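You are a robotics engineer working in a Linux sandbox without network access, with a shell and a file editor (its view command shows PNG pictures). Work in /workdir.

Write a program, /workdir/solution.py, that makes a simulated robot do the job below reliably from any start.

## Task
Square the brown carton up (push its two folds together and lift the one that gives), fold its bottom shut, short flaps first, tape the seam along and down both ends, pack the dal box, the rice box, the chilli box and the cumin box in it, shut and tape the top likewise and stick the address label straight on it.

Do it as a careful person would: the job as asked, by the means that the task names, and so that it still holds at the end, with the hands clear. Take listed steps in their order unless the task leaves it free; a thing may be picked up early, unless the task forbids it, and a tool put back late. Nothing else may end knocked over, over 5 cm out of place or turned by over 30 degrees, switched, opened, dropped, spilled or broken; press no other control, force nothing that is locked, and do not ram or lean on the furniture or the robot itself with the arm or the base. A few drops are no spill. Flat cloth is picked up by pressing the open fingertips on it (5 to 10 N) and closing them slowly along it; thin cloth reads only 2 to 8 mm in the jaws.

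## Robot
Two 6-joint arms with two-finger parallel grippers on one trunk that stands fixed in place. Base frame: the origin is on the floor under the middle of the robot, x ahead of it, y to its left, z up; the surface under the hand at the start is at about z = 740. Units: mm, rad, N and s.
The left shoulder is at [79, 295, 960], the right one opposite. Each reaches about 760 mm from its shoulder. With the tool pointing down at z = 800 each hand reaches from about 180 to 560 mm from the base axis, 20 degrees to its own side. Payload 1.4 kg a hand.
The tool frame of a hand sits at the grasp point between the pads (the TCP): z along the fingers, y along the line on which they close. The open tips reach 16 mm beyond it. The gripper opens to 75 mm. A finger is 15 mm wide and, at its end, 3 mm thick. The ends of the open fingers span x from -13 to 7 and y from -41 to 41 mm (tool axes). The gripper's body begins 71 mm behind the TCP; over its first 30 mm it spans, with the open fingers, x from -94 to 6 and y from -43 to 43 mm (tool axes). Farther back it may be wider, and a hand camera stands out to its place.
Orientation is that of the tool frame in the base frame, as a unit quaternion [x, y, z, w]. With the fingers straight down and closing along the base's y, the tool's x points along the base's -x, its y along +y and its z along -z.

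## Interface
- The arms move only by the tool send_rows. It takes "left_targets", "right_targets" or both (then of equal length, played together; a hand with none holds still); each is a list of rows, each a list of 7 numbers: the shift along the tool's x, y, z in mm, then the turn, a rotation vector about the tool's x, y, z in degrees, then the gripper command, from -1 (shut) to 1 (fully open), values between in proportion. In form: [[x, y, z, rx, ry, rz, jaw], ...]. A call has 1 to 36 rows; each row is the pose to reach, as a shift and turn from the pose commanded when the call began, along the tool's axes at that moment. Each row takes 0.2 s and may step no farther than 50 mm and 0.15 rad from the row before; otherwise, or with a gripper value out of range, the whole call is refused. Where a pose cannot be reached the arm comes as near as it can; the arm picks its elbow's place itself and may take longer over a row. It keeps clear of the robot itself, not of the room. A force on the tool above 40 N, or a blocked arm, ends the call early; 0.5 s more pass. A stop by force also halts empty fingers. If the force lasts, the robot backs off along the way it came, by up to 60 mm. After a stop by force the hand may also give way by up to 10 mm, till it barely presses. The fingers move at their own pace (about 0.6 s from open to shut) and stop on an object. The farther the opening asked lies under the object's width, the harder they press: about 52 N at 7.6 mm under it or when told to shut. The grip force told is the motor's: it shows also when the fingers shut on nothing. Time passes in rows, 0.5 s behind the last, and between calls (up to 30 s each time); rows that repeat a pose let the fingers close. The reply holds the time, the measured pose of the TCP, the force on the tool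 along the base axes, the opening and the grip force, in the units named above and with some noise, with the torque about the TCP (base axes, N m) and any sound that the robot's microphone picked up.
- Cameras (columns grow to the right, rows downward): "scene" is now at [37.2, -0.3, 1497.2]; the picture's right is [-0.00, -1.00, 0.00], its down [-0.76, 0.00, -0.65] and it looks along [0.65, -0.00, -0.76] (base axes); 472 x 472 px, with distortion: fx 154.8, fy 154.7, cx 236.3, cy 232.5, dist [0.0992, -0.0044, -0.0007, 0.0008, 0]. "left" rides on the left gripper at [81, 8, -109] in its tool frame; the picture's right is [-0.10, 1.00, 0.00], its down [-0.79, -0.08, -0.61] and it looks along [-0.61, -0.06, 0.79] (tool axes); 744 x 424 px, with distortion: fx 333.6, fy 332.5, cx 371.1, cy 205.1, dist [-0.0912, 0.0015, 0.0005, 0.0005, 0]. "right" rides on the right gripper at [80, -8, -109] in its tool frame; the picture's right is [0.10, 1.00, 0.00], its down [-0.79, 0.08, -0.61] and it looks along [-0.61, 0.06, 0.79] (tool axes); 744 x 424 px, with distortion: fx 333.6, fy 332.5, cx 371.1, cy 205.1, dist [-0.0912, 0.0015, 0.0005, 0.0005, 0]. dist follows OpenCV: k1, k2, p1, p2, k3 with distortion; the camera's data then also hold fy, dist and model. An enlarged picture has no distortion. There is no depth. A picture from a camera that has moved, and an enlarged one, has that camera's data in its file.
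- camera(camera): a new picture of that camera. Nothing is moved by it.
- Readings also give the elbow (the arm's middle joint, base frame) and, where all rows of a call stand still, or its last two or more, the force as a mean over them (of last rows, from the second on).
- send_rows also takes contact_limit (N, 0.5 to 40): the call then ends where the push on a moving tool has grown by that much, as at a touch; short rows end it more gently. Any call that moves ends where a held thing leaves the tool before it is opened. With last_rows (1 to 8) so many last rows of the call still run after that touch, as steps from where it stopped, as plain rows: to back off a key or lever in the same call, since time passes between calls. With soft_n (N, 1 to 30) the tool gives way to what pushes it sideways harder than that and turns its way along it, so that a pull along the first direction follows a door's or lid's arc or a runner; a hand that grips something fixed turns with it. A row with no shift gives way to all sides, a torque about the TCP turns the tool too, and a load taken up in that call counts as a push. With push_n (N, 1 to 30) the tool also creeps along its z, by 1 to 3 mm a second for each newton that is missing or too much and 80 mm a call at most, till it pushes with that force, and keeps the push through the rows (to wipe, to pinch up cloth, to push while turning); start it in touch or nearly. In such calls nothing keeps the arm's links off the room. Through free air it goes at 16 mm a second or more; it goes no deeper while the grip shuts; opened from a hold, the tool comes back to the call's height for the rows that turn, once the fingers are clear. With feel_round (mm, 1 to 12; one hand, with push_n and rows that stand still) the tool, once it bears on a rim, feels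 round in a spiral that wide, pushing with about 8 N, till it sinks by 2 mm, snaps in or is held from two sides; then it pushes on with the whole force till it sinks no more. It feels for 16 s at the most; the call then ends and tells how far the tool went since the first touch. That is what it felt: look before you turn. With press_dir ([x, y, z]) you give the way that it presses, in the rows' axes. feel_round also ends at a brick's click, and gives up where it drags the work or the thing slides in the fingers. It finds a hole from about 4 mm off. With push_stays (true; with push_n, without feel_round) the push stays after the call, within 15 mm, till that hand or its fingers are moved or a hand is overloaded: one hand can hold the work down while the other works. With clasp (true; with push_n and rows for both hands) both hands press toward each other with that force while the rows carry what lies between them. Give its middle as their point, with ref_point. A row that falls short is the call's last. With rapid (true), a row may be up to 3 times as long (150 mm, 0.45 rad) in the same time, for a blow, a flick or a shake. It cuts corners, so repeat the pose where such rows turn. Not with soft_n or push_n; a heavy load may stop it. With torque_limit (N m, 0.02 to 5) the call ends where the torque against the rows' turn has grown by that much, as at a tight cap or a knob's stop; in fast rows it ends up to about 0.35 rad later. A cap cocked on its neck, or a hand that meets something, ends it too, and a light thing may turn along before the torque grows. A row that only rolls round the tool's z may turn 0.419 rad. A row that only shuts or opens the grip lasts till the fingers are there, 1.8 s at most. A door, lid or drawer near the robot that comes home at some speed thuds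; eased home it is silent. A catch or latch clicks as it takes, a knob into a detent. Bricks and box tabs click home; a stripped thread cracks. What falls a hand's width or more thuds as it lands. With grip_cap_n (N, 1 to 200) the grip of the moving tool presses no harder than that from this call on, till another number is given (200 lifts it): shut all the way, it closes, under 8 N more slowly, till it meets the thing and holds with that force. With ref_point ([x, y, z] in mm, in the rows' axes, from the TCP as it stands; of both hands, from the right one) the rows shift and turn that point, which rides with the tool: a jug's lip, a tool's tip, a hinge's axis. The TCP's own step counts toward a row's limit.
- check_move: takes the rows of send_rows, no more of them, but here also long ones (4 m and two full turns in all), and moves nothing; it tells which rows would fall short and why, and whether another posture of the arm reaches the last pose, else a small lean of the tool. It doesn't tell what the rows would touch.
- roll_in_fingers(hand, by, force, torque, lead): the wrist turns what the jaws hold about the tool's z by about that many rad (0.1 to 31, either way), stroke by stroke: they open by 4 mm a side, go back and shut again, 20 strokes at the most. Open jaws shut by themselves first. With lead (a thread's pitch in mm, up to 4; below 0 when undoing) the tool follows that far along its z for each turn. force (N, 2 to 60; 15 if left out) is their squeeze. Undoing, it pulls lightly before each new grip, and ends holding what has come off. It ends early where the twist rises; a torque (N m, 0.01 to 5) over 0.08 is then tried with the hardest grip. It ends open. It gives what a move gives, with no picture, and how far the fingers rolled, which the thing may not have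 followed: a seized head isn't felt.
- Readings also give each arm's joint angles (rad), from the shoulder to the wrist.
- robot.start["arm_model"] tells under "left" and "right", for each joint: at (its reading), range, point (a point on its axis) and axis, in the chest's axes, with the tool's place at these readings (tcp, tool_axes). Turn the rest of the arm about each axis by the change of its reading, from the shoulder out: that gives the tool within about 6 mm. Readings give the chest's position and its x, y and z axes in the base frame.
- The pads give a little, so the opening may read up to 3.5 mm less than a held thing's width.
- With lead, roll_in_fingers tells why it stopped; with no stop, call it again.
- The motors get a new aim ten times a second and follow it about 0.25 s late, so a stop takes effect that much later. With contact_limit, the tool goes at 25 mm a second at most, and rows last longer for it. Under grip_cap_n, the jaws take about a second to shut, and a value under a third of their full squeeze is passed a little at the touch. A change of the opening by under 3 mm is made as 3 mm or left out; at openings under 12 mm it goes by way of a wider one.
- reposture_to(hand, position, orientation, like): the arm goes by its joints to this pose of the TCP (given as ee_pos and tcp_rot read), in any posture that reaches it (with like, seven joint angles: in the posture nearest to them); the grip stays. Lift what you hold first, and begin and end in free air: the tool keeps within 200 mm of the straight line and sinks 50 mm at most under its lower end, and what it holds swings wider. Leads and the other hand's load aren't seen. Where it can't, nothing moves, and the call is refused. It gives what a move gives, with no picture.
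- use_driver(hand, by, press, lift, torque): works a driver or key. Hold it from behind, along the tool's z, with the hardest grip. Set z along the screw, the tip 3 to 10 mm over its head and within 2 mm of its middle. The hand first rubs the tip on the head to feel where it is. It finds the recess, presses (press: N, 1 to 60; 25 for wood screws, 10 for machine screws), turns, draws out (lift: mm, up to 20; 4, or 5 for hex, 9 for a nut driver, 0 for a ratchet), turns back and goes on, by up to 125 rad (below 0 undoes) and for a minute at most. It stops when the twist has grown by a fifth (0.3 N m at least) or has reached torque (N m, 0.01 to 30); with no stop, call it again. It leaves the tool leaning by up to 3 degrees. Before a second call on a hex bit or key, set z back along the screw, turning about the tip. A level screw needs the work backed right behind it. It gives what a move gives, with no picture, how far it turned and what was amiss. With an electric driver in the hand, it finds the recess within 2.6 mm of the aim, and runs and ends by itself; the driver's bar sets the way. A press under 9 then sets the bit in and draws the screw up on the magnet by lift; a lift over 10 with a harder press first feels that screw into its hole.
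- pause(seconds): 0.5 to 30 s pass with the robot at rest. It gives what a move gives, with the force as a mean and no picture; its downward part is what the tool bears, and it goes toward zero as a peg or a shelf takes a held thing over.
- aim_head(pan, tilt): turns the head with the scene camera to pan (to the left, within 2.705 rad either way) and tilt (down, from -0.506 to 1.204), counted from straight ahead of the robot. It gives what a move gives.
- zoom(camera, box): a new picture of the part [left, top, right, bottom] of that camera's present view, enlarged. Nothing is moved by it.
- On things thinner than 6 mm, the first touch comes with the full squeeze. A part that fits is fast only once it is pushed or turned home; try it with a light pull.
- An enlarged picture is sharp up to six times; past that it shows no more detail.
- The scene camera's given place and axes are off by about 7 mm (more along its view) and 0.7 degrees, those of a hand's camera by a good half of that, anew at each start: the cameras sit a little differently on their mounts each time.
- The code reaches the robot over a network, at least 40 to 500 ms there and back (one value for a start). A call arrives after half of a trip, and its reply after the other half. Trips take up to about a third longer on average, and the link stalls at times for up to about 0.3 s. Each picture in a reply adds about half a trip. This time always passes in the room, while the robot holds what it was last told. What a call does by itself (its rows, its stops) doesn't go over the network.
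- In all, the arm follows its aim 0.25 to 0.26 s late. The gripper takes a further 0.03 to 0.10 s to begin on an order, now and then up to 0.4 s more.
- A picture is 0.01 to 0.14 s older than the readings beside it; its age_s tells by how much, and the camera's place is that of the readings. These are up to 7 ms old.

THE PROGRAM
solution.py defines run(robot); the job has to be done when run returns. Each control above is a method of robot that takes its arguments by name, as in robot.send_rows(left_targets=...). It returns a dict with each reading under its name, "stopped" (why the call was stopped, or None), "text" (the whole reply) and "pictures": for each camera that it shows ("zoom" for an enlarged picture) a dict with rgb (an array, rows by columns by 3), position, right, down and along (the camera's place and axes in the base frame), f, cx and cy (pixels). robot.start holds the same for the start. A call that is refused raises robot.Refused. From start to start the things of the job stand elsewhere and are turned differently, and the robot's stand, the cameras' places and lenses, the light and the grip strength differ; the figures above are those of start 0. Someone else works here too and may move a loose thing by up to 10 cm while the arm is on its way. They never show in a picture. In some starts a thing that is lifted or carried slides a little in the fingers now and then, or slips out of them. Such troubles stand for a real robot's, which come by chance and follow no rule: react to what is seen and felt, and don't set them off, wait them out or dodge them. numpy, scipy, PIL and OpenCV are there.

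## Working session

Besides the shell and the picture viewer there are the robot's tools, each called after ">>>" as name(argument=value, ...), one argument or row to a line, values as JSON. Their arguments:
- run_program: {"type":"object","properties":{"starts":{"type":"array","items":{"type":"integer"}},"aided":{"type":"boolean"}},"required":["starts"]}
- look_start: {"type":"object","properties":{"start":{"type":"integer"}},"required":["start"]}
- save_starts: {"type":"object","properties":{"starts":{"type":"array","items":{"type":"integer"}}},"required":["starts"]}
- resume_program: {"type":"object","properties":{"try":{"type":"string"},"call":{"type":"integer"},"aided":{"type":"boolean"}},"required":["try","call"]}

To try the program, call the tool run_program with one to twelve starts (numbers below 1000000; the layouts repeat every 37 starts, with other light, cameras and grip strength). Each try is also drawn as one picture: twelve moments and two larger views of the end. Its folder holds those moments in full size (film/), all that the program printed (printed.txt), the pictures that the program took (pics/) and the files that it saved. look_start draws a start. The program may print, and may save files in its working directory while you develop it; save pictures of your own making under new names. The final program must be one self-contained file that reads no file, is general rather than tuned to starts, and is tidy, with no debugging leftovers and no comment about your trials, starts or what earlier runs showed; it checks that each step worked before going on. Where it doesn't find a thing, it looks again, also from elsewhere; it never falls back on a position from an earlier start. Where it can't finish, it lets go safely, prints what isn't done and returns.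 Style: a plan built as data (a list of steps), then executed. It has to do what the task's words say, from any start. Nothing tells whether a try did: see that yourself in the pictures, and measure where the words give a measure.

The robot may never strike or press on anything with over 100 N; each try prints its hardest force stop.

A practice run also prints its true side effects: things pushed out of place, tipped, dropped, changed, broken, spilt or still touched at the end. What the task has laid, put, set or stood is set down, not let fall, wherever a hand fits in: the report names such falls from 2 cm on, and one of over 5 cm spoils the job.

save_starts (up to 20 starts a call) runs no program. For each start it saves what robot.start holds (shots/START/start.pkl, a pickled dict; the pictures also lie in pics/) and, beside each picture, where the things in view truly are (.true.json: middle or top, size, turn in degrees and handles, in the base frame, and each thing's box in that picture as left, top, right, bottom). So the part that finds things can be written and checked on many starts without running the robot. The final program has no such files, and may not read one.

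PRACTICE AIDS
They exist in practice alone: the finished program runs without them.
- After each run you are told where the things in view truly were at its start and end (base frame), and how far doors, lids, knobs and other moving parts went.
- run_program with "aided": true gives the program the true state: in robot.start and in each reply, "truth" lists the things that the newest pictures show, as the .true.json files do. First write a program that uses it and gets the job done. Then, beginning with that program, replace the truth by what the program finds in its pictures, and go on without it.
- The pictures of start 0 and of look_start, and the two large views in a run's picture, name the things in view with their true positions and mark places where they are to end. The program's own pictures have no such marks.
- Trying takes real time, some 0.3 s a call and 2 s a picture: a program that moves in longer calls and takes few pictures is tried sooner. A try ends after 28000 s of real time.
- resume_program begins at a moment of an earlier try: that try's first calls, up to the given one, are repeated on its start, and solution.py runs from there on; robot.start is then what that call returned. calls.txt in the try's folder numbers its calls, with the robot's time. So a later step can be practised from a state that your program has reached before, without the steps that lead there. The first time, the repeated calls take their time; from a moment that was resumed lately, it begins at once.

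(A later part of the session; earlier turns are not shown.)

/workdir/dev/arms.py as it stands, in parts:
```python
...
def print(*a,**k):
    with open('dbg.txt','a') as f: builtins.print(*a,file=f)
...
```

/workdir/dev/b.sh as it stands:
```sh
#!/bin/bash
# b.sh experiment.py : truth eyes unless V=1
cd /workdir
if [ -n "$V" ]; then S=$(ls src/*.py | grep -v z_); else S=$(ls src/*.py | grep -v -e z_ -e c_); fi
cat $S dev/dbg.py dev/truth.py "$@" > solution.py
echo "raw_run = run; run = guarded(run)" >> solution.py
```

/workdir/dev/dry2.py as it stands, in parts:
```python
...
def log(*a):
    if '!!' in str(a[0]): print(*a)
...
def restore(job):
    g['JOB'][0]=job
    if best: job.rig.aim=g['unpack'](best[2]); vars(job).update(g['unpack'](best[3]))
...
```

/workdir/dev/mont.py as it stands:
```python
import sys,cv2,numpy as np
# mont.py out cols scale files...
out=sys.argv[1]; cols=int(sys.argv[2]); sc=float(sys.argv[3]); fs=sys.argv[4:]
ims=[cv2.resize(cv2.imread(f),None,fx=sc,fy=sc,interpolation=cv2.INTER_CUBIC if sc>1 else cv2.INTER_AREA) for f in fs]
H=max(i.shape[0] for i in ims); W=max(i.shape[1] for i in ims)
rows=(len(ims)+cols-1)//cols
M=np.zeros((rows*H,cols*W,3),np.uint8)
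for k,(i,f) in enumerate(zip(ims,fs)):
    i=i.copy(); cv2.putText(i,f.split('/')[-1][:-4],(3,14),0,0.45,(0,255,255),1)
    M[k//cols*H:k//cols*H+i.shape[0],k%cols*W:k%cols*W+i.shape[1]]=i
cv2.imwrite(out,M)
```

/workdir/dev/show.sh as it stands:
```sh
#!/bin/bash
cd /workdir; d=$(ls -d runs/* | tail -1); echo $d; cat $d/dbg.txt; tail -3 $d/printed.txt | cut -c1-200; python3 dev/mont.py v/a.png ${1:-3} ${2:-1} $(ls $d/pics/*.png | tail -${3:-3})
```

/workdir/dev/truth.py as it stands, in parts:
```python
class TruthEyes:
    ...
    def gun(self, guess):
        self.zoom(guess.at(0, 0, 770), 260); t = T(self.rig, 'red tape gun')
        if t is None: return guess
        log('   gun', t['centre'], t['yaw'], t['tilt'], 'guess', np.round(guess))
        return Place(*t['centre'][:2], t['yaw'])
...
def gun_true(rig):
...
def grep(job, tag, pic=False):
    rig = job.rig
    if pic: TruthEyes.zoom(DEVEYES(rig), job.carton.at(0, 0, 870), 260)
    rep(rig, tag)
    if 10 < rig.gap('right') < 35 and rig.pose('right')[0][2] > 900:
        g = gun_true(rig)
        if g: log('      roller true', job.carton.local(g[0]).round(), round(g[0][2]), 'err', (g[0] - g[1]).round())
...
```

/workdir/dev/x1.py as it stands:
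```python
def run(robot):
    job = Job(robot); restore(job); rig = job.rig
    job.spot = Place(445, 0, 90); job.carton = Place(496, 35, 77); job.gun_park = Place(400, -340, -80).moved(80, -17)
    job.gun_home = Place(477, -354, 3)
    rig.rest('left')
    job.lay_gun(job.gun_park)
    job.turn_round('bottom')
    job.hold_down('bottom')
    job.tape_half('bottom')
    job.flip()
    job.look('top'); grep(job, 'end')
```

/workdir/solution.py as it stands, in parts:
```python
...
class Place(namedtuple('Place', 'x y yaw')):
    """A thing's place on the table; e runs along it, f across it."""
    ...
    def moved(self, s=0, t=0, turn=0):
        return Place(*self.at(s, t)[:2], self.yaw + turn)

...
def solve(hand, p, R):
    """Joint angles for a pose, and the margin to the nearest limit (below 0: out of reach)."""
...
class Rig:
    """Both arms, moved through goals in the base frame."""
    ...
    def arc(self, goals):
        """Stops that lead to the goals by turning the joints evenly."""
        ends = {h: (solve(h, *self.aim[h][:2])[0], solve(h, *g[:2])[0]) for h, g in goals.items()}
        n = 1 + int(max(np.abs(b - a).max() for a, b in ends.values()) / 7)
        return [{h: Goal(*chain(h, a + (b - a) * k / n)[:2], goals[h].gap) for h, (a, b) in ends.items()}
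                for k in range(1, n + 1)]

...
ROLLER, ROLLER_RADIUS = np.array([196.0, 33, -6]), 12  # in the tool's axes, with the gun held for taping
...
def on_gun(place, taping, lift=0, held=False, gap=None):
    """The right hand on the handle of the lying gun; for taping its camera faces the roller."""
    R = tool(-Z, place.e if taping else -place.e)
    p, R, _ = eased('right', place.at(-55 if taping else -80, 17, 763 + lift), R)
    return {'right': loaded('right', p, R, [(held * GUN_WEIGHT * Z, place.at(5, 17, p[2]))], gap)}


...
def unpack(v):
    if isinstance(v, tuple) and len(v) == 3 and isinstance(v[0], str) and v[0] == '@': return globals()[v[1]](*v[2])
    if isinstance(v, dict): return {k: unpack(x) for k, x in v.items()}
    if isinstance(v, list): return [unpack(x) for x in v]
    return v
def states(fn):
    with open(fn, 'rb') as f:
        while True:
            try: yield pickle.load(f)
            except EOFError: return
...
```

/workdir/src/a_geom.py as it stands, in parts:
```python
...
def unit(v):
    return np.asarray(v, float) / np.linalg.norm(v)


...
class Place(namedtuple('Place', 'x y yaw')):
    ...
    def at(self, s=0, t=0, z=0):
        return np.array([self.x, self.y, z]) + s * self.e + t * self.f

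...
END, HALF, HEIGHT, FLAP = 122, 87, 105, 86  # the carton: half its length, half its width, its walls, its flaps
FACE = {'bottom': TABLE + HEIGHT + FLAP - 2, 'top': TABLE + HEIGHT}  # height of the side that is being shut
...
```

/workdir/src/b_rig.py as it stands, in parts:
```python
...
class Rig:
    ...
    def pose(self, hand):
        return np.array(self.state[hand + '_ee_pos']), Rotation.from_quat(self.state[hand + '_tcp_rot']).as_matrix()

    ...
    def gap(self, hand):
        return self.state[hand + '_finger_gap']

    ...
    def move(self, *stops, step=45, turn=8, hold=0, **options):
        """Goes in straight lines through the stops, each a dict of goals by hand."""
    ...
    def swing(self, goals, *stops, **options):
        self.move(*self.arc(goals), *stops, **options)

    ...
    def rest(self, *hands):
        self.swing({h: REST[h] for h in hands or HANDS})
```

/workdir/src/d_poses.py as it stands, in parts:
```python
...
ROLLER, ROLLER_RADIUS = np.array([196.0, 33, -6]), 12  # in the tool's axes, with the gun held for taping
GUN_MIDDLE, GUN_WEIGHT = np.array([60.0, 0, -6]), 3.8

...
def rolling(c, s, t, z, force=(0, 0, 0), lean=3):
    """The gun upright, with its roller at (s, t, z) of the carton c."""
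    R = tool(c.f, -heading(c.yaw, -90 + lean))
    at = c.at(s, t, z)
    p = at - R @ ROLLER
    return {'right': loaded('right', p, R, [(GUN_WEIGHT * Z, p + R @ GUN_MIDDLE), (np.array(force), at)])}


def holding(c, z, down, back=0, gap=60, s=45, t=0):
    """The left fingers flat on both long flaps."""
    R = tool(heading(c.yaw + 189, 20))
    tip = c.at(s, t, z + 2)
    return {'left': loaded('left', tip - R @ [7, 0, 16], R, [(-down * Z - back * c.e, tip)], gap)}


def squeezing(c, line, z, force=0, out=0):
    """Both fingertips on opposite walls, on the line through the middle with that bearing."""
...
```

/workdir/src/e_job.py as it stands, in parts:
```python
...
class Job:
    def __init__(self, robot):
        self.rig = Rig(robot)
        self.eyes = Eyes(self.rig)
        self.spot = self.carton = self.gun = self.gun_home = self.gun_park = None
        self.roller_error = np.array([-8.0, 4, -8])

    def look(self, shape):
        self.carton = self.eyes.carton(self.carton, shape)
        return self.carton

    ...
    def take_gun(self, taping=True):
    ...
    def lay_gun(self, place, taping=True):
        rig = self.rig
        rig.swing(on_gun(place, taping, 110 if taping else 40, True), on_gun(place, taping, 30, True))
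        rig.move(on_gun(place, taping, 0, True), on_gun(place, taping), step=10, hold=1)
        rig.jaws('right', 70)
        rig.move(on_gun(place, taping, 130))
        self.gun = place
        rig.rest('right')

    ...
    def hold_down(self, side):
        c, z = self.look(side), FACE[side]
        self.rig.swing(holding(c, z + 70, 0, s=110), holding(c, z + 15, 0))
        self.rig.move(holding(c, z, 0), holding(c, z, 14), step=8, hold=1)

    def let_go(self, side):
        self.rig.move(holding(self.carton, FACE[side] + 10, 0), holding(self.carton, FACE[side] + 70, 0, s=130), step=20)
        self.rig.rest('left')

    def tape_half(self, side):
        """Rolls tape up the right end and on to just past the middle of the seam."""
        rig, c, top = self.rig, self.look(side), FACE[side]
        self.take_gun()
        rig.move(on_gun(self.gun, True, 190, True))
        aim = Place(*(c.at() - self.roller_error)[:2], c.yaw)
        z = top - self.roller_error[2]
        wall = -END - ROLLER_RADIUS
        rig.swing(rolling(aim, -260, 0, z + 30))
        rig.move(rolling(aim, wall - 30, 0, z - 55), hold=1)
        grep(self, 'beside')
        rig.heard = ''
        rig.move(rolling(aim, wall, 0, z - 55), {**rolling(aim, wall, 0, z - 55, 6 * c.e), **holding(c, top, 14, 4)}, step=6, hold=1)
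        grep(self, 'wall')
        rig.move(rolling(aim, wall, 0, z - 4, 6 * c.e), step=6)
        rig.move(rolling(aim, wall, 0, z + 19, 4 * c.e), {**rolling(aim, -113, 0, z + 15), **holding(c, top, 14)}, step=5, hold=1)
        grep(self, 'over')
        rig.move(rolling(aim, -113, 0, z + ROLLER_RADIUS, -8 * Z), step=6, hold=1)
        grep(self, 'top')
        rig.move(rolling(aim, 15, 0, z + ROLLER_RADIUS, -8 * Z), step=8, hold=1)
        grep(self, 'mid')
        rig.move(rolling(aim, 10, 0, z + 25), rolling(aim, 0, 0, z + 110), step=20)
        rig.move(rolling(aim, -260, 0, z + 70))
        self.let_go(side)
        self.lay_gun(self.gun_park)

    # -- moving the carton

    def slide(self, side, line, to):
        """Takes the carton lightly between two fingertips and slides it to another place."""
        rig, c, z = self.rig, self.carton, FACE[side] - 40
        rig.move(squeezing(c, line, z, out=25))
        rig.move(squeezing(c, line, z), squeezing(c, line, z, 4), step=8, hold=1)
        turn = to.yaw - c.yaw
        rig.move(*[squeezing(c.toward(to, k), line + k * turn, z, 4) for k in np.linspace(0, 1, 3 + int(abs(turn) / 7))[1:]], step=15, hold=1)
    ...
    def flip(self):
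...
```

>>> resume_program(
  try="045_start16",
  call=174,
  aided=true,
)

```text
start 16: the program ran to its end; ended at 367 s after 17 calls; force stops 0; side effects: kit gun is still touched; picture: runs/049_start16/film.png
truly, at the start (base frame, mm): dal box middle [372.0, 427.0, 773.0], turned 86.0 degrees; brown carton inside top [401.0, 131.0, 828.0], turned -102.0 degrees; rice box middle [542.0, 328.0, 773.0], turned 105.0 degrees; chilli box middle [669.0, 252.0, 770.0], turned -30.0 degrees; cumin box middle [648.0, 404.0, 770.0], turned -69.0 degrees; address label middle [752.0, -316.0, 815.0], turned -53.0 degrees; brown carton back bottom flap middle [319.0, -26.0, 752.0], turned to 0.0 degrees (shut 90.0, open 0.0); brown carton back wall middle [411.0, -45.0, 752.0], turned to 178.0 degrees (shut 90.0, open 0.0); brown carton left bottom flap middle [364.0, 174.0, 749.0], turned to 0.0 degrees (shut 90.0, open 0.0); brown carton front bottom flap middle [353.0, 141.0, 742.0], turned to 0.0 degrees (shut 90.0, open 0.0); brown carton left wall middle [452.0, 156.0, 749.0], turned to 2.0 degrees (shut 90.0, open 0.0); brown carton back top flap middle [503.0, -63.0, 752.0], turned to 0.0 degrees (shut 90.0, open 0.0); brown carton left top flap middle [540.0, 138.0, 749.0], turned to 0.0 degrees (shut 90.0, open 0.0); brown carton front top flap middle [537.0, 103.0, 742.0], turned to 0.0 degrees (shut 90.0, open 0.0); red tape gun middle [477.0, -354.0, 769.0], turned 3.0 degrees
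truly, at the end (base frame, mm): brown carton middle [412.0, 55.0, 876.0], turned -103.0 degrees; dal box middle [374.0, 440.0, 773.0], turned 89.0 degrees; brown carton inside top [496.0, 35.0, 921.0], turned -103.0 degrees; rice box middle [474.0, 516.0, 773.0], turned 95.0 degrees; chilli box middle [669.0, 252.0, 770.0], turned -30.0 degrees; cumin box middle [648.0, 404.0, 770.0], turned -69.0 degrees; address label middle [752.0, -316.0, 815.0], turned -53.0 degrees; red tape gun middle [430.0, -411.0, 876.0], turned -80.0 degrees; brown carton left bottom flap middle [514.0, 111.0, 923.0], turned to 90.0 degrees (shut 90.0, open 0.0); brown carton left wall middle [524.0, 153.0, 876.0], turned to 89.4 degrees (shut 90.0, open 0.0); brown carton right wall middle [468.0, -84.0, 876.0], turned to 89.4 degrees (shut 90.0, open 0.0); brown carton right top flap middle [468.0, -84.0, 787.0], turned to 0.0 degrees (shut 90.0, open 0.0); brown carton front bottom flap middle [454.0, 45.0, 927.0], turned to 90.2 degrees (shut 90.0, open 0.0); brown carton right bottom flap middle [478.0, -42.0, 923.0], turned to 90.0 degrees (shut 90.0, open 0.0); brown carton left top flap middle [524.0, 153.0, 787.0], turned to -0.0 degrees (shut 90.0, open 0.0); brown carton back bottom flap middle [538.0, 24.0, 927.0], turned to 90.2 degrees (shut 90.0, open 0.0)
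truly, parts that move: brown carton back bottom flap turns from 90 (shut) to 0 (open) degrees: 0 at the start, 0 to 90.2 on the way, 90.2 at the end; brown carton back wall turns from 90 (shut) to 0 (open) degrees: 178 at the start, 178 to 178 on the way, 178 at the end; brown carton left bottom flap turns from 90 (shut) to 0 (open) degrees: 0 at the start, 0 to 90 on the way, 90 at the end; brown carton front bottom flap turns from 90 (shut) to 0 (open) degrees: 0 at the start, 0 to 90.2 on the way, 90.2 at the end; brown carton left wall turns from 90 (shut) to 0 (open) degrees: 2 at the start, 2 to 89.4 on the way, 89.4 at the end; brown carton back top flap turns from 90 (shut) to 0 (open) degrees: 0 at the start, 0 to 0 on the way, 0 at the end; brown carton left top flap turns from 90 (shut) to 0 (open) degrees: 0 at the start, 0 to 0 on the way, -0 at the end; brown carton front top flap turns from 90 (shut) to 0 (open) degrees: 0 at the start, 0 to 1.5 on the way, 1.5 at the end
```

```bash
cd /workdir; dev/show.sh 4 0.7 8 | sed "s/'name.*'centre'//; s/'size[^]]*]//; s/'foot.*'box[^]]*]//" | cut -c1-260
```

```text
runs/049_start16
restored 346.4 346.4
0 21.8 49.8 {: [425.0, -325.0, 1152.0], , 'yaw': -134.0, 'tilt': 78, 'foot_top_z': [984.0, 1319.0], 'handles': [[452.0, -284.0, 1233.0]]} [ 9. -4. -0.]
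2 21.8 50.8 {: [433.0, -347.0, 1109.0], , 'yaw': -131.0, 'tilt': 67, 'foot_top_z': [949.0, 1269.0], 'handles': [[472.0, -286.0, 1170.0]]} [ 7. -1.  1.]
4 21.8 50.3 {: [437.0, -370.0, 1069.0], , 'yaw': -127.0, 'tilt': 55, 'foot_top_z': [933.0, 1205.0], 'handles': [[479.0, -293.0, 1106.0]]} [ 5. -1.  1.]
6 21.8 50.6 {: [441.0, -388.0, 1031.0], , 'yaw': -120.0, 'tilt': 42, 'foot_top_z': [929.0, 1132.0], 'handles': [[476.0, -301.0, 1045.0]]} [ 3. -1.  2.]
8 21.8 50.1 {: [444.0, -401.0, 988.0], , 'yaw': -110.0, 'tilt': 30, 'foot_top_z': [920.0, 1056.0], 'handles': [[462.0, -308.0, 988.0]]} [0. 1. 6.]
10 21.8 49.8 {: [443.0, -411.0, 945.0], , 'yaw': -98.0, 'tilt': 17, 'foot_top_z': [896.0, 994.0], 'handles': [[440.0, -316.0, 938.0]]} [ 0. -1.  5.]
12 21.8 49.9 {: [435.0, -413.0, 897.0], , 'yaw': -85.0, 'tilt': 4, 'foot_top_z': [862.0, 933.0], 'handles': [[410.0, -321.0, 895.0]]} [-1. -2.  7.]
14 21.8 49.9 {: [430.0, -411.0, 876.0], , 'yaw': -80.0, 'tilt': 2, 'foot_top_z': [842.0, 911.0], 'handles': [[396.0, -322.0, 879.0]]} [-1. -3.  7.]
```

```bash
cd /workdir; tail -2 runs/049_start16/calls.txt; dev/b.sh dev/x1.py
```

```text
190 366.1 s send_rows
191 366.6 s zoom
```

>>> resume_program(
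  try="049_start16",
  call=189,
  aided=true,
)

```text
start 16: the program ran to its end; ended at 502 s after 51 calls; force stops 0; side effects: none; picture: runs/050_start16/film.png
truly, at the start (base frame, mm): dal box middle [372.0, 427.0, 773.0], turned 86.0 degrees; brown carton inside top [401.0, 131.0, 828.0], turned -102.0 degrees; rice box middle [542.0, 328.0, 773.0], turned 105.0 degrees; chilli box middle [669.0, 252.0, 770.0], turned -30.0 degrees; cumin box middle [648.0, 404.0, 770.0], turned -69.0 degrees; address label middle [752.0, -316.0, 815.0], turned -53.0 degrees; brown carton back bottom flap middle [319.0, -26.0, 752.0], turned to 0.0 degrees (shut 90.0, open 0.0); brown carton back wall middle [411.0, -45.0, 752.0], turned to 178.0 degrees (shut 90.0, open 0.0); brown carton left bottom flap middle [364.0, 174.0, 749.0], turned to 0.0 degrees (shut 90.0, open 0.0); brown carton front bottom flap middle [353.0, 141.0, 742.0], turned to 0.0 degrees (shut 90.0, open 0.0); brown carton left wall middle [452.0, 156.0, 749.0], turned to 2.0 degrees (shut 90.0, open 0.0); brown carton back top flap middle [503.0, -63.0, 752.0], turned to 0.0 degrees (shut 90.0, open 0.0); brown carton left top flap middle [540.0, 138.0, 749.0], turned to 0.0 degrees (shut 90.0, open 0.0); brown carton front top flap middle [537.0, 103.0, 742.0], turned to 0.0 degrees (shut 90.0, open 0.0); red tape gun middle [477.0, -354.0, 769.0], turned 3.0 degrees
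truly, at the end (base frame, mm): brown carton middle [533.0, 56.0, 876.0], turned 83.0 degrees; dal box middle [374.0, 440.0, 773.0], turned 89.0 degrees; brown carton inside top [446.0, 66.0, 921.0], turned 83.0 degrees; rice box middle [474.0, 516.0, 773.0], turned 95.0 degrees; chilli box middle [669.0, 252.0, 770.0], turned -30.0 degrees; cumin box middle [648.0, 404.0, 770.0], turned -69.0 degrees; address label middle [752.0, -316.0, 815.0], turned -53.0 degrees; red tape gun middle [438.0, -435.0, 769.0], turned -78.0 degrees; brown carton right bottom flap middle [456.0, 145.0, 923.0], turned to 90.0 degrees (shut 90.0, open 0.0); brown carton left wall middle [432.0, -54.0, 876.0], turned to 89.3 degrees (shut 90.0, open 0.0); brown carton back bottom flap middle [403.0, 73.0, 927.0], turned to 90.1 degrees (shut 90.0, open 0.0); brown carton left top flap middle [432.0, -54.0, 787.0], turned to -0.0 degrees (shut 90.0, open 0.0); brown carton back wall middle [360.0, 78.0, 876.0], turned to 90.7 degrees (shut 90.0, open 0.0); brown carton left bottom flap middle [437.0, -11.0, 923.0], turned to 90.0 degrees (shut 90.0, open 0.0); brown carton front bottom flap middle [490.0, 61.0, 927.0], turned to 90.3 degrees (shut 90.0, open 0.0); label feeder middle [773.0, -301.0, 777.0], turned -53.0 degrees
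truly, parts that move: brown carton back bottom flap turns from 90 (shut) to 0 (open) degrees: 0 at the start, 0 to 90.2 on the way, 90.1 at the end; brown carton back wall turns from 90 (shut) to 0 (open) degrees: 178 at the start, 90.6 to 178 on the way, 90.7 at the end; brown carton left bottom flap turns from 90 (shut) to 0 (open) degrees: 0 at the start, 0 to 90 on the way, 90 at the end; brown carton front bottom flap turns from 90 (shut) to 0 (open) degrees: 0 at the start, 0 to 90.3 on the way, 90.3 at the end; brown carton left wall turns from 90 (shut) to 0 (open) degrees: 2 at the start, 2 to 89.4 on the way, 89.3 at the end; brown carton back top flap turns from 90 (shut) to 0 (open) degrees: 0 at the start, -0.3 to 0.9 on the way, -0.3 at the end; brown carton left top flap turns from 90 (shut) to 0 (open) degrees: 0 at the start, 0 to 0 on the way, -0 at the end; brown carton front top flap turns from 90 (shut) to 0 (open) degrees: 0 at the start, 0 to 2.9 on the way, 1.6 at the end
```

```bash
cd /workdir; dev/show.sh 4 0.7 12 | cut -c1-250
```

```text
runs/050_start16
restored 364.0 364.4
   carton [496.  35.  77.] guess [496  35  77]
   carton [496.  35.  77.] guess [496.  35.  77.]
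turned t=400 l tip[342 102 889] e[ 1 -2  0] F[ 2 -1  0] g0 | r tip[ 549 -103  891] e[0 1 2] F[-5  0  0] g0 C:([380,-57,876],-47,90) i:([444,2,921],-47,None) lw:89.4 lbf:90 rbf:90 fbf:90.2 bbf:90.2 ltf:-0 rtf:0
   carton [444.   2. 133.] guess [445   0 135]
turned t=414 l tip[367  79 888] e[ 1  0 -1] F[ 2 -2  0] g0 | r tip[523 -79 890] e[-1  0  1] F[-4  0  0] g0 C:([490,-75,876],39,90) i:([434,-8,921],39,None) lw:89.4 lbf:89.9 rbf:89.9 fbf:90.2 bbf:90.2 rtf:0 ftf:1
   carton [434.  -8. 219.] guess [445   0 225]
turned t=428 l tip[446 146 887] e[ 1 -1 -2] F[ 0 -1 -2] g0 | r tip[ 447 -146  889] e[2 1 0] F[0 1 0] g0 C:([526,-1,876],88,90) i:([439,2,921],88,None) lw:89.4 lbf:89.9 rbf:89.9 fbf:90.2 bbf:90.2 ltf:-0 rtf:0
   carton [439.   2.  88.] guess [445   0  90]
   carton [441.   2.  88.] guess [439.   2.  88.]
beside t=465 l tip[441  47 934] e[ 32 -22  67] F[-2  0 12] g60 | r tip[ 464 -187 1084] e[ -3   1 -32] F[ 0  1 -3] g22 C:([528,-1,876],88,90) i:([441,2,921],88,None) lw:89.4 lbf:90 rbf:90 fbf:90.3 bbf:90.1 rtf:0 ftf:2.4
      roller true [-169.    6.] 876 err [-2. -6. -8.]
wall t=469 l tip[441  42 934] e[ 35 -16  62] F[ 0  2 10] g60 | r tip[ 465 -152 1086] e[  2 -28 -57] F[-1 -4 -5] g22 C:([528,-1,876],88,90) i:([441,2,921],88,None) lw:89.4 lbf:90 rbf:90 fbf:90.3 bbf:90.1 rtf:0 ftf:2.4
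      roller true [-136.    8.] 876 err [ -2. -14. -10.]
  ## 472  heard: rip, rip
over t=475 l tip[442  44 934] e[ 32 -25  67] F[ 0  0 12] g60 | r tip[ 465 -138 1152] e[ -1   0 -32] F[-1 -2 -4] g22 C:([528,-1,876],88,90) i:([441,2,921],88,None) lw:89.4 lbf:90 rbf:90 fbf:90.3 bbf:90.1 rtf:0 ftf:2.3
      roller true [-123.    7.] 944 err [  0. -10.  -9.]
  ## 479  heard: snap
top t=479 l tip[442  44 934] e[ 32 -25  67] F[ 0  1 11] g60 | r tip[ 459 -141 1083] e[ -4   0 -25] F[ 0  0 -3] g22 C:([528,-1,876],88,90) i:([441,2,921],88,None) lw:89.4 lbf:90 rbf:90 fbf:90.3 bbf:90.1 rtf:0 ftf:2.3
      roller true [-159.  -36.] 883 err [ -2. -10.  -6.]
mid t=483 l tip[444  45 933] e[ 34 -24  67] F[ 0  0 12] g60 | r tip[ 466  -43 1076] e[ -3 -29 -35] F[-2 -6 -4] g22 C:([534,37,876],87,90) i:([447,42,921],87,None) lw:89.4 lbf:90 rbf:90 fbf:90.3 bbf:90.1 rtf:0 ftf:2.6
      roller true [-99. -33.] 883 err [ -1. -15.  -2.]
  ## 486  heard: rip, snap
  ## 502 stopped in row 28 (right hand): the held thing left the tool; the commanded pose is now the measured one stopped in row 28 (right hand): the held thing left the tool; the commanded pose is now the measured one
^^^^^^^^^^^^^^^^^^^^^^^^^^^^^^^^^^^^^^^^^^
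  File "solution.py", line 229, in swing
    self.move(*self.arc(goals), *stops, **options)
    ~~~~~~~~~^^^^^^^^^^^^^^^^^^^^^^^^^^^^^^^^^^^^^
  File "solution.py", line 205, in move
    self.send(rows[first:first + 36], options)
    ~~~~~~~~~^^^^^^^^^^^^^^^^^^^^^^^^^^^^^^^^^
  File "solution.py", line 471, in send
    try: _send(self, rows, options)
         ~~~~~^^^^^^^^^^^^^^^^^^^^^
  File "solution.py", line 219, in send
    raise Trouble('a move ended early: %s' % (reply['stopped'] or 'out of reach'))
<run_path>.Trouble: a move ended early: stopped in row 28 (right hand): the held thing left the tool; the commanded pose is now the measured one
```

```bash
cd /workdir; tail -8 runs/050_start16/calls.txt; cat > /tmp/t.py <<'EOF'
g={}; exec(open('/workdir/solution.py').read(),g); globals().update(g)
es=list(states('/workdir/runs/050_start16/state2.pkl'))
for e in es[-5:]:
    a=unpack(e[2])['right']; print(e[0],e[1][3:],a.p.round(),solve('right',a.p,a.R)[0].round(),a.gap)
rig=Rig.__new__(Rig); rig.aim=unpack(es[-2][2])
st=rig.arc(on_gun(Place(400,-340,-80).moved(80,-17),True,110,True))
for k,s in enumerate(st):
    p,R,gp=s['right']; print(k,p.round(),(p+R@ROLLER).round(),solve('right',p,R)[0].round(),gp)
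EOF
python3 /tmp/t.py; ls runs/050_start16/film; python3 dev/mont.py v/a.png 2 1 $(ls runs/050_start16/film/* | tail -4)
```

```text
233 474.9 s send_rows
234 478.6 s send_rows
235 483.1 s send_rows
236 485.9 s send_rows
237 488.0 s send_rows
238 491.2 s send_rows
239 495.4 s send_rows
240 501.8 s send_rows
485.9 [ 453.6  -24.7 1247.1] [ 451.  -29. 1273.] [ 51.   4.  82.  -2. 143.  -3.] 0
488.0 [ 447.  -284.7 1203.2] [ 443. -285. 1243.] [  6. -28. 117.  -7.  98.  -3.] 0
491.2 [ 447.1 -285.1 1203.1] [ 443. -285. 1243.] [  6. -28. 117.  -7.  98.  -3.] 0
495.4 [ 447. -285. 1203.] [ 443. -285. 1243.] [  6. -28. 117.  -7.  98.  -3.] 0
501.8 [ 423.2 -368.3  901.6] [ 423. -368.  902.] [ -3.  14. 108.  48.  92. -96.] 0
0 [ 454. -292. 1213.] [ 452. -293. 1014.] [  5. -25. 117.  -3.  98. -10.] None
1 [ 464. -300. 1183.] [ 438. -325.  988.] [  5. -22. 116.   1.  97. -17.] None
2 [ 470. -308. 1155.] [ 423. -357.  968.] [  4. -19. 115.   5.  97. -23.] None
3 [ 474. -315. 1127.] [ 408. -388.  954.] [  4. -16. 115.   9.  97. -30.] None
4 [ 476. -323. 1099.] [ 393. -417.  945.] [  3. -13. 114.  13.  96. -37.] None
5 [ 476. -331. 1073.] [ 381. -444.  940.] [  2. -10. 113.  17.  96. -43.] None
6 [ 474. -338. 1048.] [ 372. -468.  938.] [  2.  -7. 113.  21.  95. -50.] None
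7 [ 471. -344. 1024.] [ 367. -491.  939.] [  1.  -4. 112.  25.  95. -57.] None
8 [ 466. -351. 1001.] [ 365. -511.  939.] [  0.  -1. 111.  29.  95. -63.] None
9 [ 460. -356.  979.] [ 367. -528.  940.] [ -0.   2. 110.  33.  94. -70.] None
10 [ 452. -361.  958.] [ 373. -542.  938.] [ -1.   5. 110.  37.  94. -77.] None
11 [ 444. -365.  937.] [ 381. -553.  934.] [ -2.   9. 109.  41.  93. -84.] None
12 [ 434. -368.  918.] [ 391. -562.  926.] [ -2.  12. 108.  45.  93. -90.] None
13 [ 423. -370.  900.] [ 402. -567.  914.] [ -3.  15. 108.  49.  93. -97.] None
14 [ 412. -371.  883.] [ 413. -570.  897.] [  -4.   18.  107.   53.   92. -104.] None
00_344s.png
01_364s.png
02_364s.png
03_381s.png
04_404s.png
05_426s.png
06_426s.png
07_449s.png
08_475s.png
09_502s.png
10_502s.png
11_502s.png
```

View /workdir/v/a.png

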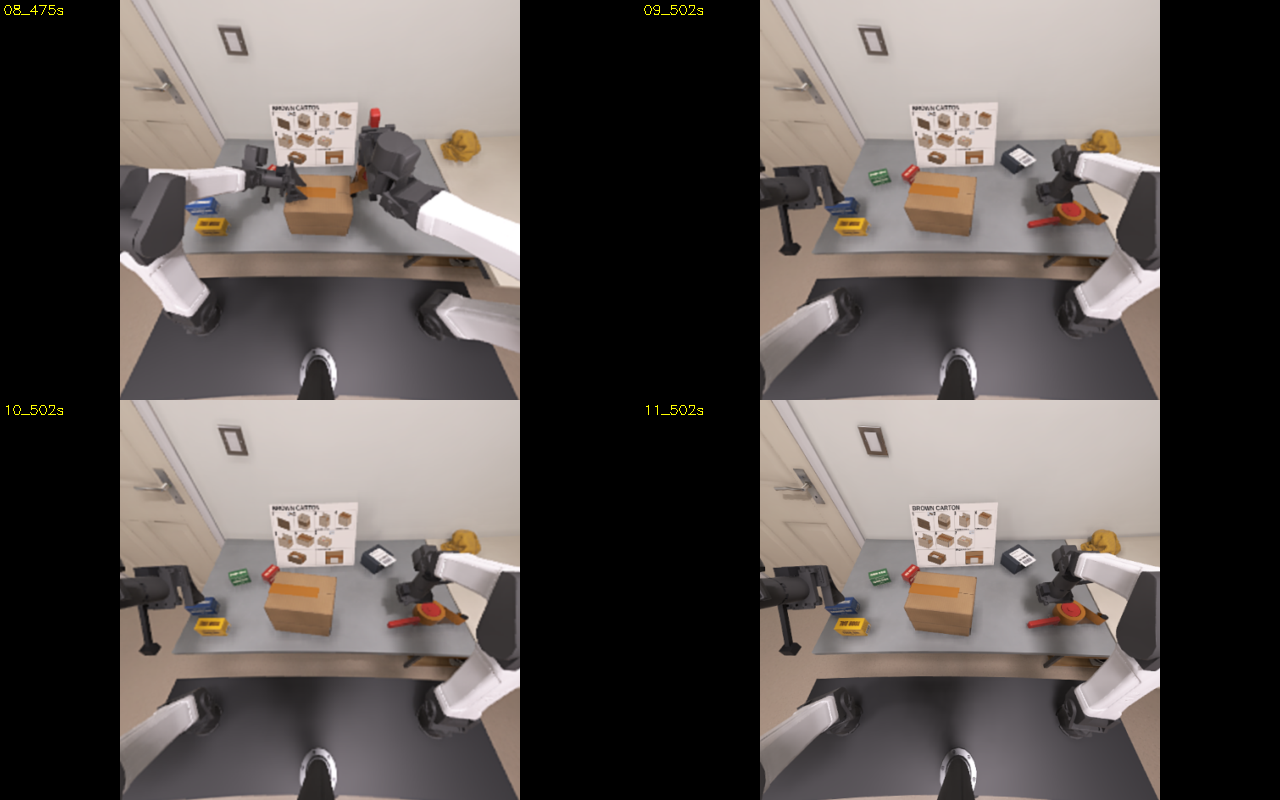

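```bash
cd /workdir; cat > dev/x2.py <<'EOF'
def run(robot):
    job = Job(robot); restore(job); rig = job.rig; job.gun = job.gun_park
    c = Place(445, 0, 90)
    for k in range(4):
        if k == 0 or rig.gap('right') < 10:
            rig.rest('right'); job.take_gun(); rig.move(on_gun(job.gun, True, 190, True))
        rig.swing(rolling(c, -260, 0, 1007))
        try:
            rig.swing(on_gun(job.gun_park, True, 110, True), on_gun(job.gun_park, True, 30, True))
        except Trouble as e: log('dropped', k, rig.pose('right')[0])
        job.eyes.gun(job.gun); g = gun_true(rig); log(k, rig.gap('right'), g and ((g[0] - g[1]) @ rig.pose('right')[1]).round())
        if rig.gap('right') > 10: rig.move(on_gun(job.gun, True, 190, True))
EOF
dev/b.sh dev/x2.py; python3 dev/dry2.py 050_start16 240
```

```text
  low 747 near 546 ['take_gun:345']
  low 747 near 557 ['take_gun:346', 'jaws:236']
dry ok 78 s 18 calls
```

>>> resume_program(
  try="050_start16",
  call=240,
  aided=true,
)

```text
start 16: the program ran to its end; ended at 509 s after 1 calls; force stops 0; side effects: none; picture: runs/051_start16/film.png
truly, at the start (base frame, mm): dal box middle [372.0, 427.0, 773.0], turned 86.0 degrees; brown carton inside top [401.0, 131.0, 828.0], turned -102.0 degrees; rice box middle [542.0, 328.0, 773.0], turned 105.0 degrees; chilli box middle [669.0, 252.0, 770.0], turned -30.0 degrees; cumin box middle [648.0, 404.0, 770.0], turned -69.0 degrees; address label middle [752.0, -316.0, 815.0], turned -53.0 degrees; brown carton back bottom flap middle [319.0, -26.0, 752.0], turned to 0.0 degrees (shut 90.0, open 0.0); brown carton back wall middle [411.0, -45.0, 752.0], turned to 178.0 degrees (shut 90.0, open 0.0); brown carton left bottom flap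 middle [364.0, 174.0, 749.0], turned to 0.0 degrees (shut 90.0, open 0.0); brown carton front bottom flap middle [353.0, 141.0, 742.0], turned to 0.0 degrees (shut 90.0, open 0.0); brown carton left wall middle [452.0, 156.0, 749.0], turned to 2.0 degrees (shut 90.0, open 0.0); brown carton back top flap middle [503.0, -63.0, 752.0], turned to 0.0 degrees (shut 90.0, open 0.0); brown carton left top flap middle [540.0, 138.0, 749.0], turned to 0.0 degrees (shut 90.0, open 0.0); brown carton front top flap middle [537.0, 103.0, 742.0], turned to 0.0 degrees (shut 90.0, open 0.0); red tape gun middle [477.0, -354.0, 769.0], turned 3.0 degrees
truly, at the end (base frame, mm): brown carton middle [533.0, 56.0, 876.0], turned 83.0 degrees; dal box middle [374.0, 440.0, 773.0], turned 89.0 degrees; brown carton inside top [446.0, 66.0, 921.0], turned 83.0 degrees; rice box middle [474.0, 516.0, 773.0], turned 95.0 degrees; chilli box middle [669.0, 252.0, 770.0], turned -30.0 degrees; cumin box middle [648.0, 404.0, 770.0], turned -69.0 degrees; address label middle [752.0, -316.0, 815.0], turned -53.0 degrees; brown carton right bottom flap middle [456.0, 145.0, 923.0], turned to 90.0 degrees (shut 90.0, open 0.0); red tape gun middle [429.0, -409.0, 769.0], turned -82.0 degrees; brown carton back bottom flap middle [403.0, 73.0, 927.0], turned to 90.1 degrees (shut 90.0, open 0.0); brown carton back wall middle [360.0, 78.0, 876.0], turned to 90.7 degrees (shut 90.0, open 0.0); brown carton front bottom flap middle [490.0, 61.0, 927.0], turned to 90.3 degrees (shut 90.0, open 0.0); brown carton left wall middle [432.0, -54.0, 876.0], turned to 89.3 degrees (shut 90.0, open 0.0); brown carton left bottom flap middle [437.0, -11.0, 923.0], turned to 90.0 degrees (shut 90.0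, open 0.0); brown carton back top flap middle [361.0, 78.0, 783.0], turned to 0.3 degrees (shut 90.0, open 0.0); brown carton left top flap middle [432.0, -54.0, 787.0], turned to -0.0 degrees (shut 90.0, open 0.0)
truly, parts that move: brown carton back bottom flap turns from 90 (shut) to 0 (open) degrees: 0 at the start, 0 to 90.2 on the way, 90.1 at the end; brown carton back wall turns from 90 (shut) to 0 (open) degrees: 178 at the start, 90.6 to 178 on the way, 90.7 at the end; brown carton left bottom flap turns from 90 (shut) to 0 (open) degrees: 0 at the start, 0 to 90 on the way, 90 at the end; brown carton front bottom flap turns from 90 (shut) to 0 (open) degrees: 0 at the start, 0 to 90.3 on the way, 90.3 at the end; brown carton left wall turns from 90 (shut) to 0 (open) degrees: 2 at the start, 2 to 89.4 on the way, 89.3 at the end; brown carton back top flap turns from 90 (shut) to 0 (open) degrees: 0 at the start, -0.5 to 1 on the way, 0.3 at the end; brown carton left top flap turns from 90 (shut) to 0 (open) degrees: 0 at the start, 0 to 0 on the way, -0 at the end; brown carton front top flap turns from 90 (shut) to 0 (open) degrees: 0 at the start, 0 to 2.3 on the way, 2.3 at the end
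```

```bash
cd /workdir; dev/show.sh 4 0.7 4 | cut -c1-200
```

```text
runs/051_start16
restored None 502.7
Traceback (most recent call last):
  File "solution.py", line 518, in run
    try: f(robot)
         ~^^^^^^^
  File "solution.py", line 573, in run
    rig.rest('right'); job.take_gun(); rig.move(on_gun(job.gun, True, 190, True))
                       ~~~~~~~~~~~~^^
  File "solution.py", line 343, in take_gun
    self.gun = self.eyes.gun(self.gun)
               ~~~~~~~~~~~~~^^^^^^^^^^
  File "solution.py", line 537, in gun
    self.zoom(guess.at(0, 0, 770), 260); t = T(self.rig, 'red tape gun')
              ^^^^^^^^
AttributeError: 'NoneType' object has no attribute 'at'
ls: cannot access 'runs/051_start16/pics/*.png': No such file or directory
Traceback (most recent call last):
  File "/workdir/dev/mont.py", line 5, in <module>
    H=max(i.shape[0] for i in ims); W=max(i.shape[1] for i in ims)
ValueError: max() iterable argument is empty
```

```bash
cd /workdir; sed -i 's/rig = job.rig; job.gun = job.gun_park/rig = job.rig; job.gun = job.gun_park = Place(400, -340, -80).moved(80, -17); log(rig.pose("right")[0], rig.state["text"][-200:])/' dev/x2.py; dev/b.sh dev/x2.py
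```

```text
(no output)
```

>>> resume_program(
  try="050_start16",
  call=240,
  aided=true,
)

```text
start 16: the program ran to its end; ended at 588 s after 24 calls; force stops 0; side effects: kit gun is still touched; picture: runs/052_start16/film.png
truly, at the start (base frame, mm): dal box middle [372.0, 427.0, 773.0], turned 86.0 degrees; brown carton inside top [401.0, 131.0, 828.0], turned -102.0 degrees; rice box middle [542.0, 328.0, 773.0], turned 105.0 degrees; chilli box middle [669.0, 252.0, 770.0], turned -30.0 degrees; cumin box middle [648.0, 404.0, 770.0], turned -69.0 degrees; address label middle [752.0, -316.0, 815.0], turned -53.0 degrees; brown carton back bottom flap middle [319.0, -26.0, 752.0], turned to 0.0 degrees (shut 90.0, open 0.0); brown carton back wall middle [411.0, -45.0, 752.0], turned to 178.0 degrees (shut 90.0, open 0.0); brown carton left bottom flap middle [364.0, 174.0, 749.0], turned to 0.0 degrees (shut 90.0, open 0.0); brown carton front bottom flap middle [353.0, 141.0, 742.0], turned to 0.0 degrees (shut 90.0, open 0.0); brown carton left wall middle [452.0, 156.0, 749.0], turned to 2.0 degrees (shut 90.0, open 0.0); brown carton back top flap middle [503.0, -63.0, 752.0], turned to 0.0 degrees (shut 90.0, open 0.0); brown carton left top flap middle [540.0, 138.0, 749.0], turned to 0.0 degrees (shut 90.0, open 0.0); brown carton front top flap middle [537.0, 103.0, 742.0], turned to 0.0 degrees (shut 90.0, open 0.0); red tape gun middle [477.0, -354.0, 769.0], turned 3.0 degrees
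truly, at the end (base frame, mm): brown carton middle [533.0, 56.0, 876.0], turned 83.0 degrees; dal box middle [374.0, 440.0, 773.0], turned 89.0 degrees; brown carton inside top [446.0, 66.0, 921.0], turned 83.0 degrees; rice box middle [474.0, 516.0, 773.0], turned 95.0 degrees; chilli box middle [669.0, 252.0, 770.0], turned -30.0 degrees; cumin box middle [648.0, 404.0, 770.0], turned -69.0 degrees; address label middle [752.0, -316.0, 815.0], turned -53.0 degrees; red tape gun middle [432.0, -399.0, 954.0], turned -81.0 degrees; brown carton right wall middle [461.0, 188.0, 876.0], turned to 89.3 degrees (shut 90.0, open 0.0); brown carton right bottom flap middle [456.0, 145.0, 923.0], turned to 90.0 degrees (shut 90.0, open 0.0); brown carton left wall middle [432.0, -54.0, 876.0], turned to 89.3 degrees (shut 90.0, open 0.0); brown carton back bottom flap middle [403.0, 73.0, 927.0], turned to 90.1 degrees (shut 90.0, open 0.0); brown carton back wall middle [360.0, 78.0, 876.0], turned to 90.7 degrees (shut 90.0, open 0.0); brown carton right top flap middle [461.0, 188.0, 787.0], turned to 0.0 degrees (shut 90.0, open 0.0); brown carton left top flap middle [432.0, -54.0, 787.0], turned to -0.0 degrees (shut 90.0, open 0.0); brown carton left bottom flap middle [437.0, -11.0, 923.0], turned to 90.0 degrees (shut 90.0, open 0.0)
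truly, parts that move: brown carton back bottom flap turns from 90 (shut) to 0 (open) degrees: 0 at the start, 0 to 90.1 on the way, 90.1 at the end; brown carton back wall turns from 90 (shut) to 0 (open) degrees: 178 at the start, 90.7 to 178 on the way, 90.7 at the end; brown carton left bottom flap turns from 90 (shut) to 0 (open) degrees: 0 at the start, 0 to 90 on the way, 90 at the end; brown carton front bottom flap turns from 90 (shut) to 0 (open) degrees: 0 at the start, 0 to 90.3 on the way, 90.3 at the end; brown carton left wall turns from 90 (shut) to 0 (open) degrees: 2 at the start, 2 to 89.3 on the way, 89.3 at the end; brown carton back top flap turns from 90 (shut) to 0 (open) degrees: 0 at the start, 0 to 0.3 on the way, 0.3 at the end; brown carton left top flap turns from 90 (shut) to 0 (open) degrees: 0 at the start, 0 to 0 on the way, -0 at the end; brown carton front top flap turns from 90 (shut) to 0 (open) degrees: 0 at the start, 0 to 0 on the way, 0 at the end
```

```bash
cd /workdir; dev/show.sh 4 0.7 4 | cut -c1-200
```

```text
runs/052_start16
restored None 502.7
[ 401.5 -362.8  794.7] nts allow a turn about the tool's z of: [4.014, -0.175]
chest position: [-0.0, 0.0, 959.9]
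chest axes: [[1.0, 0.0, -0.0001], [0.0, 1.0, 0.0001], [0.0001, -0.0001, 1.0]]
head pan, tilt: [-0.002, 0.949]
   gun [430.0, -406.0, 769.0] -82.0 0 guess [ 431. -416.  -80.]
   gun [435.0, -412.0, 798.0] -79.0 1 guess [ 430. -406.  -82.]
0 21.8 [-12.  -5.  18.]
   gun [439.0, -410.0, 797.0] -79.0 1 guess [ 430. -406.  -82.]
1 21.8 [-13.  -4.  19.]
   gun [438.0, -410.0, 798.0] -79.0 1 guess [ 430. -406.  -82.]
2 21.8 [-12.  -3.  19.]
   gun [437.0, -409.0, 797.0] -79.0 1 guess [ 430. -406.  -82.]
3 21.8 [-11.  -5.  20.]
```

```bash
cd /workdir
python3 - <<'EOF'
s=open('src/e_job.py').read()
a=s.index("    def tape_half(self, side):"); b=s.index("    # -- moving the carton")
s=s[:a]+'''    def feel(self, c, s, t, z, push):
        """Leans the roller on a wall and returns the carton's place as this hand feels it."""
        for attempt in range(3):
            self.rig.move(rolling(c, s, t, z, push), step=8, hold=2)
            p, R = self.rig.pose('right')
            miss = (p + R @ ROLLER - c.at(s, t, z)) @ unit(push)
            c = Place(*(c.at() + miss * unit(push))[:2], c.yaw)
            grep(self, 'feel %.0f' % miss)
            if abs(miss) < 4:
                break
        return c

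    def tape_half(self, side):
        """Rolls tape up the right end and on to just past the middle of the seam."""
        rig, c, top = self.rig, self.look(side), FACE[side]
        self.take_gun()
        rig.move(on_gun(self.gun, True, 190, True))
        z, end, near = top + ROLLER_SAG, -END - ROLLER_RADIUS, -HALF - ROLLER_SIDE
        rig.swing(rolling(c, -260, -60, z + 30))
        rig.move(rolling(c, -170, near - 35, z + 10), rolling(c, -85, near - 35, z - 25), hold=1)
        aim = self.feel(c, -85, near, z - 25, 3 * c.f)
        rig.move(rolling(aim, -85, near - 25, z - 25), rolling(aim, end - 35, near - 25, z - 40), rolling(aim, end - 35, 0, z - 55), hold=1)
        grep(self, 'beside')
        rig.heard = ''
        rig.move({**rolling(aim, end, 0, z - 55), **holding(c, top, 14, 4)}, step=8)
        aim = self.feel(aim, end, 0, z - 55, 5 * c.e)
        rig.move(rolling(aim, end, 0, z - 4, 6 * c.e), step=6)
        rig.move(rolling(aim, end, 0, z + 19, 3 * c.e), {**rolling(aim, -108, 0, z + 20), **holding(c, top, 14)}, step=5, hold=1)
        grep(self, 'over')
        rig.move(rolling(aim, -108, 0, z + ROLLER_RADIUS, -7 * Z), step=6, hold=1)
        grep(self, 'top')
        rig.move(rolling(aim, 20, 0, z + ROLLER_RADIUS, -7 * Z), step=8, hold=1)
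        grep(self, 'mid')
        rig.move(rolling(aim, 10, 0, z + 25), rolling(aim, 0, 0, z + 110), step=20)
        rig.move(rolling(aim, -260, 0, z + 70))
        self.let_go(side)
        self.lay_gun(self.gun_park)

'''+s[b:]
s=s.replace("        self.roller_error = np.array([-8.0, 4, -8])\n","")
s=s.replace('''        rig.swing(on_gun(place, taping, 110 if taping else 40, True), on_gun(place, taping, 30, True))
        rig.move(on_gun(place, taping, 0, True), on_gun(place, taping), step=10, hold=1)
''','''        try:
            rig.swing(on_gun(place, taping, 110 if taping else 40, True), on_gun(place, taping, 30, True))
            rig.move(on_gun(place, taping, 0, True), on_gun(place, taping), step=10, hold=1)
        except Trouble:
            pass
''')
open('src/e_job.py','w').write(s)
s=open('src/d_poses.py').read()
s=s.replace("GUN_MIDDLE,  ","GUN_MIDDLE, ").replace("GUN_MIDDLE, GUN_WEIGHT =","ROLLER_SIDE, ROLLER_SAG = 27, 8\nGUN_MIDDLE, GUN_WEIGHT =")
open('src/d_poses.py','w').write(s)
EOF
cat > dev/x1.py <<'EOF'
def run(robot):
    job = Job(robot); restore(job); rig = job.rig
    job.spot = Place(445, 0, 90); job.carton = Place(446, 66, 83); job.gun = job.gun_park = Place(400, -340, -80).moved(80, -17)
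    job.gun_home = Place(477, -354, 3)
    job.lay_gun(job.gun_park, True)
    c = job.look('bottom'); rig.swing(squeezing(c, c.yaw, 950, out=70)); job.slide('bottom', c.yaw, job.spot); rig.move(squeezing(job.spot, 90, 950, out=70)); rig.rest()
    job.hold_down('bottom')
    job.tape_half('bottom')
    job.flip()
    job.look('top'); grep(job, 'end')
EOF
dev/b.sh dev/x1.py; python3 dev/dry2.py | grep -v 747; tail -2 runs/052_start16/calls.txt
```

```text
  !! reach right 12 14 [ 487.  199. 1092.] [ 63.  67.  15.  15. 153.  -5.] 0.0 ['<module>', 'run', 'tape_half']
  low 1004 near -19 ['tape_half:409']
  !! reach right 4 9 [ 485.  187. 1177.] [ 62.  61.  15.   7. 152.  -2.] 0.0 ['<module>', 'run', 'tape_half']
  low 1018 near -15 ['tape_half:411']
dry ok 152 s 54 calls
263 585.9 s zoom
264 587.8 s send_rows
```

>>> resume_program(
  try="052_start16",
  call=264,
  aided=true,
)

```text
start 16: the program ran to its end; ended at 687 s after 39 calls; force stops 0; side effects: kit carton front bottom is still touched; picture: runs/053_start16/film.png
truly, at the start (base frame, mm): dal box middle [372.0, 427.0, 773.0], turned 86.0 degrees; brown carton inside top [401.0, 131.0, 828.0], turned -102.0 degrees; rice box middle [542.0, 328.0, 773.0], turned 105.0 degrees; chilli box middle [669.0, 252.0, 770.0], turned -30.0 degrees; cumin box middle [648.0, 404.0, 770.0], turned -69.0 degrees; address label middle [752.0, -316.0, 815.0], turned -53.0 degrees; brown carton back bottom flap middle [319.0, -26.0, 752.0], turned to 0.0 degrees (shut 90.0, open 0.0); brown carton back wall middle [411.0, -45.0, 752.0], turned to 178.0 degrees (shut 90.0, open 0.0); brown carton left bottom flap middle [364.0, 174.0, 749.0], turned to 0.0 degrees (shut 90.0, open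 0.0); brown carton front bottom flap middle [353.0, 141.0, 742.0], turned to 0.0 degrees (shut 90.0, open 0.0); brown carton left wall middle [452.0, 156.0, 749.0], turned to 2.0 degrees (shut 90.0, open 0.0); brown carton back top flap middle [503.0, -63.0, 752.0], turned to 0.0 degrees (shut 90.0, open 0.0); brown carton left top flap middle [540.0, 138.0, 749.0], turned to 0.0 degrees (shut 90.0, open 0.0); brown carton front top flap middle [537.0, 103.0, 742.0], turned to 0.0 degrees (shut 90.0, open 0.0); red tape gun middle [477.0, -354.0, 769.0], turned 3.0 degrees
truly, at the end (base frame, mm): dal box middle [374.0, 440.0, 773.0], turned 89.0 degrees; brown carton inside top [432.0, 4.0, 921.0], turned 92.0 degrees; rice box middle [474.0, 516.0, 773.0], turned 95.0 degrees; chilli box middle [669.0, 252.0, 770.0], turned -30.0 degrees; cumin box middle [648.0, 404.0, 770.0], turned -69.0 degrees; address label middle [752.0, -316.0, 815.0], turned -53.0 degrees; brown carton right bottom flap middle [429.0, 83.0, 923.0], turned to 90.0 degrees (shut 90.0, open 0.0); brown carton back bottom flap middle [388.0, 4.0, 927.0], turned to 90.0 degrees (shut 90.0, open 0.0); brown carton front bottom flap middle [476.0, 5.0, 927.0], turned to 90.3 degrees (shut 90.0, open 0.0); brown carton right wall middle [428.0, 126.0, 876.0], turned to 89.3 degrees (shut 90.0, open 0.0); brown carton back wall middle [345.0, 3.0, 876.0], turned to 90.7 degrees (shut 90.0, open 0.0); brown carton left bottom flap middle [435.0, -74.0, 923.0], turned to 90.0 degrees (shut 90.0, open 0.0); brown carton right top flap middle [428.0, 126.0, 787.0], turned to 0.0 degrees (shut 90.0, open 0.0); brown carton back top flap middle [345.0, 3.0, 783.0], turned to -0.6 degrees (shut 90.0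, open 0.0); brown carton left wall middle [436.0, -117.0, 876.0], turned to 89.3 degrees (shut 90.0, open 0.0); brown carton left top flap middle [436.0, -117.0, 787.0], turned to -0.0 degrees (shut 90.0, open 0.0)
truly, parts that move: brown carton back bottom flap turns from 90 (shut) to 0 (open) degrees: 0 at the start, 0 to 90.1 on the way, 90 at the end; brown carton back wall turns from 90 (shut) to 0 (open) degrees: 178 at the start, 90.7 to 178 on the way, 90.7 at the end; brown carton left bottom flap turns from 90 (shut) to 0 (open) degrees: 0 at the start, 0 to 90 on the way, 90 at the end; brown carton front bottom flap turns from 90 (shut) to 0 (open) degrees: 0 at the start, 0 to 90.3 on the way, 90.3 at the end; brown carton left wall turns from 90 (shut) to 0 (open) degrees: 2 at the start, 2 to 89.3 on the way, 89.3 at the end; brown carton back top flap turns from 90 (shut) to 0 (open) degrees: 0 at the start, -0.6 to 0.3 on the way, -0.6 at the end; brown carton left top flap turns from 90 (shut) to 0 (open) degrees: 0 at the start, 0 to 0 on the way, -0 at the end; brown carton front top flap turns from 90 (shut) to 0 (open) degrees: 0 at the start, 0 to 0 on the way, 0 at the end
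```

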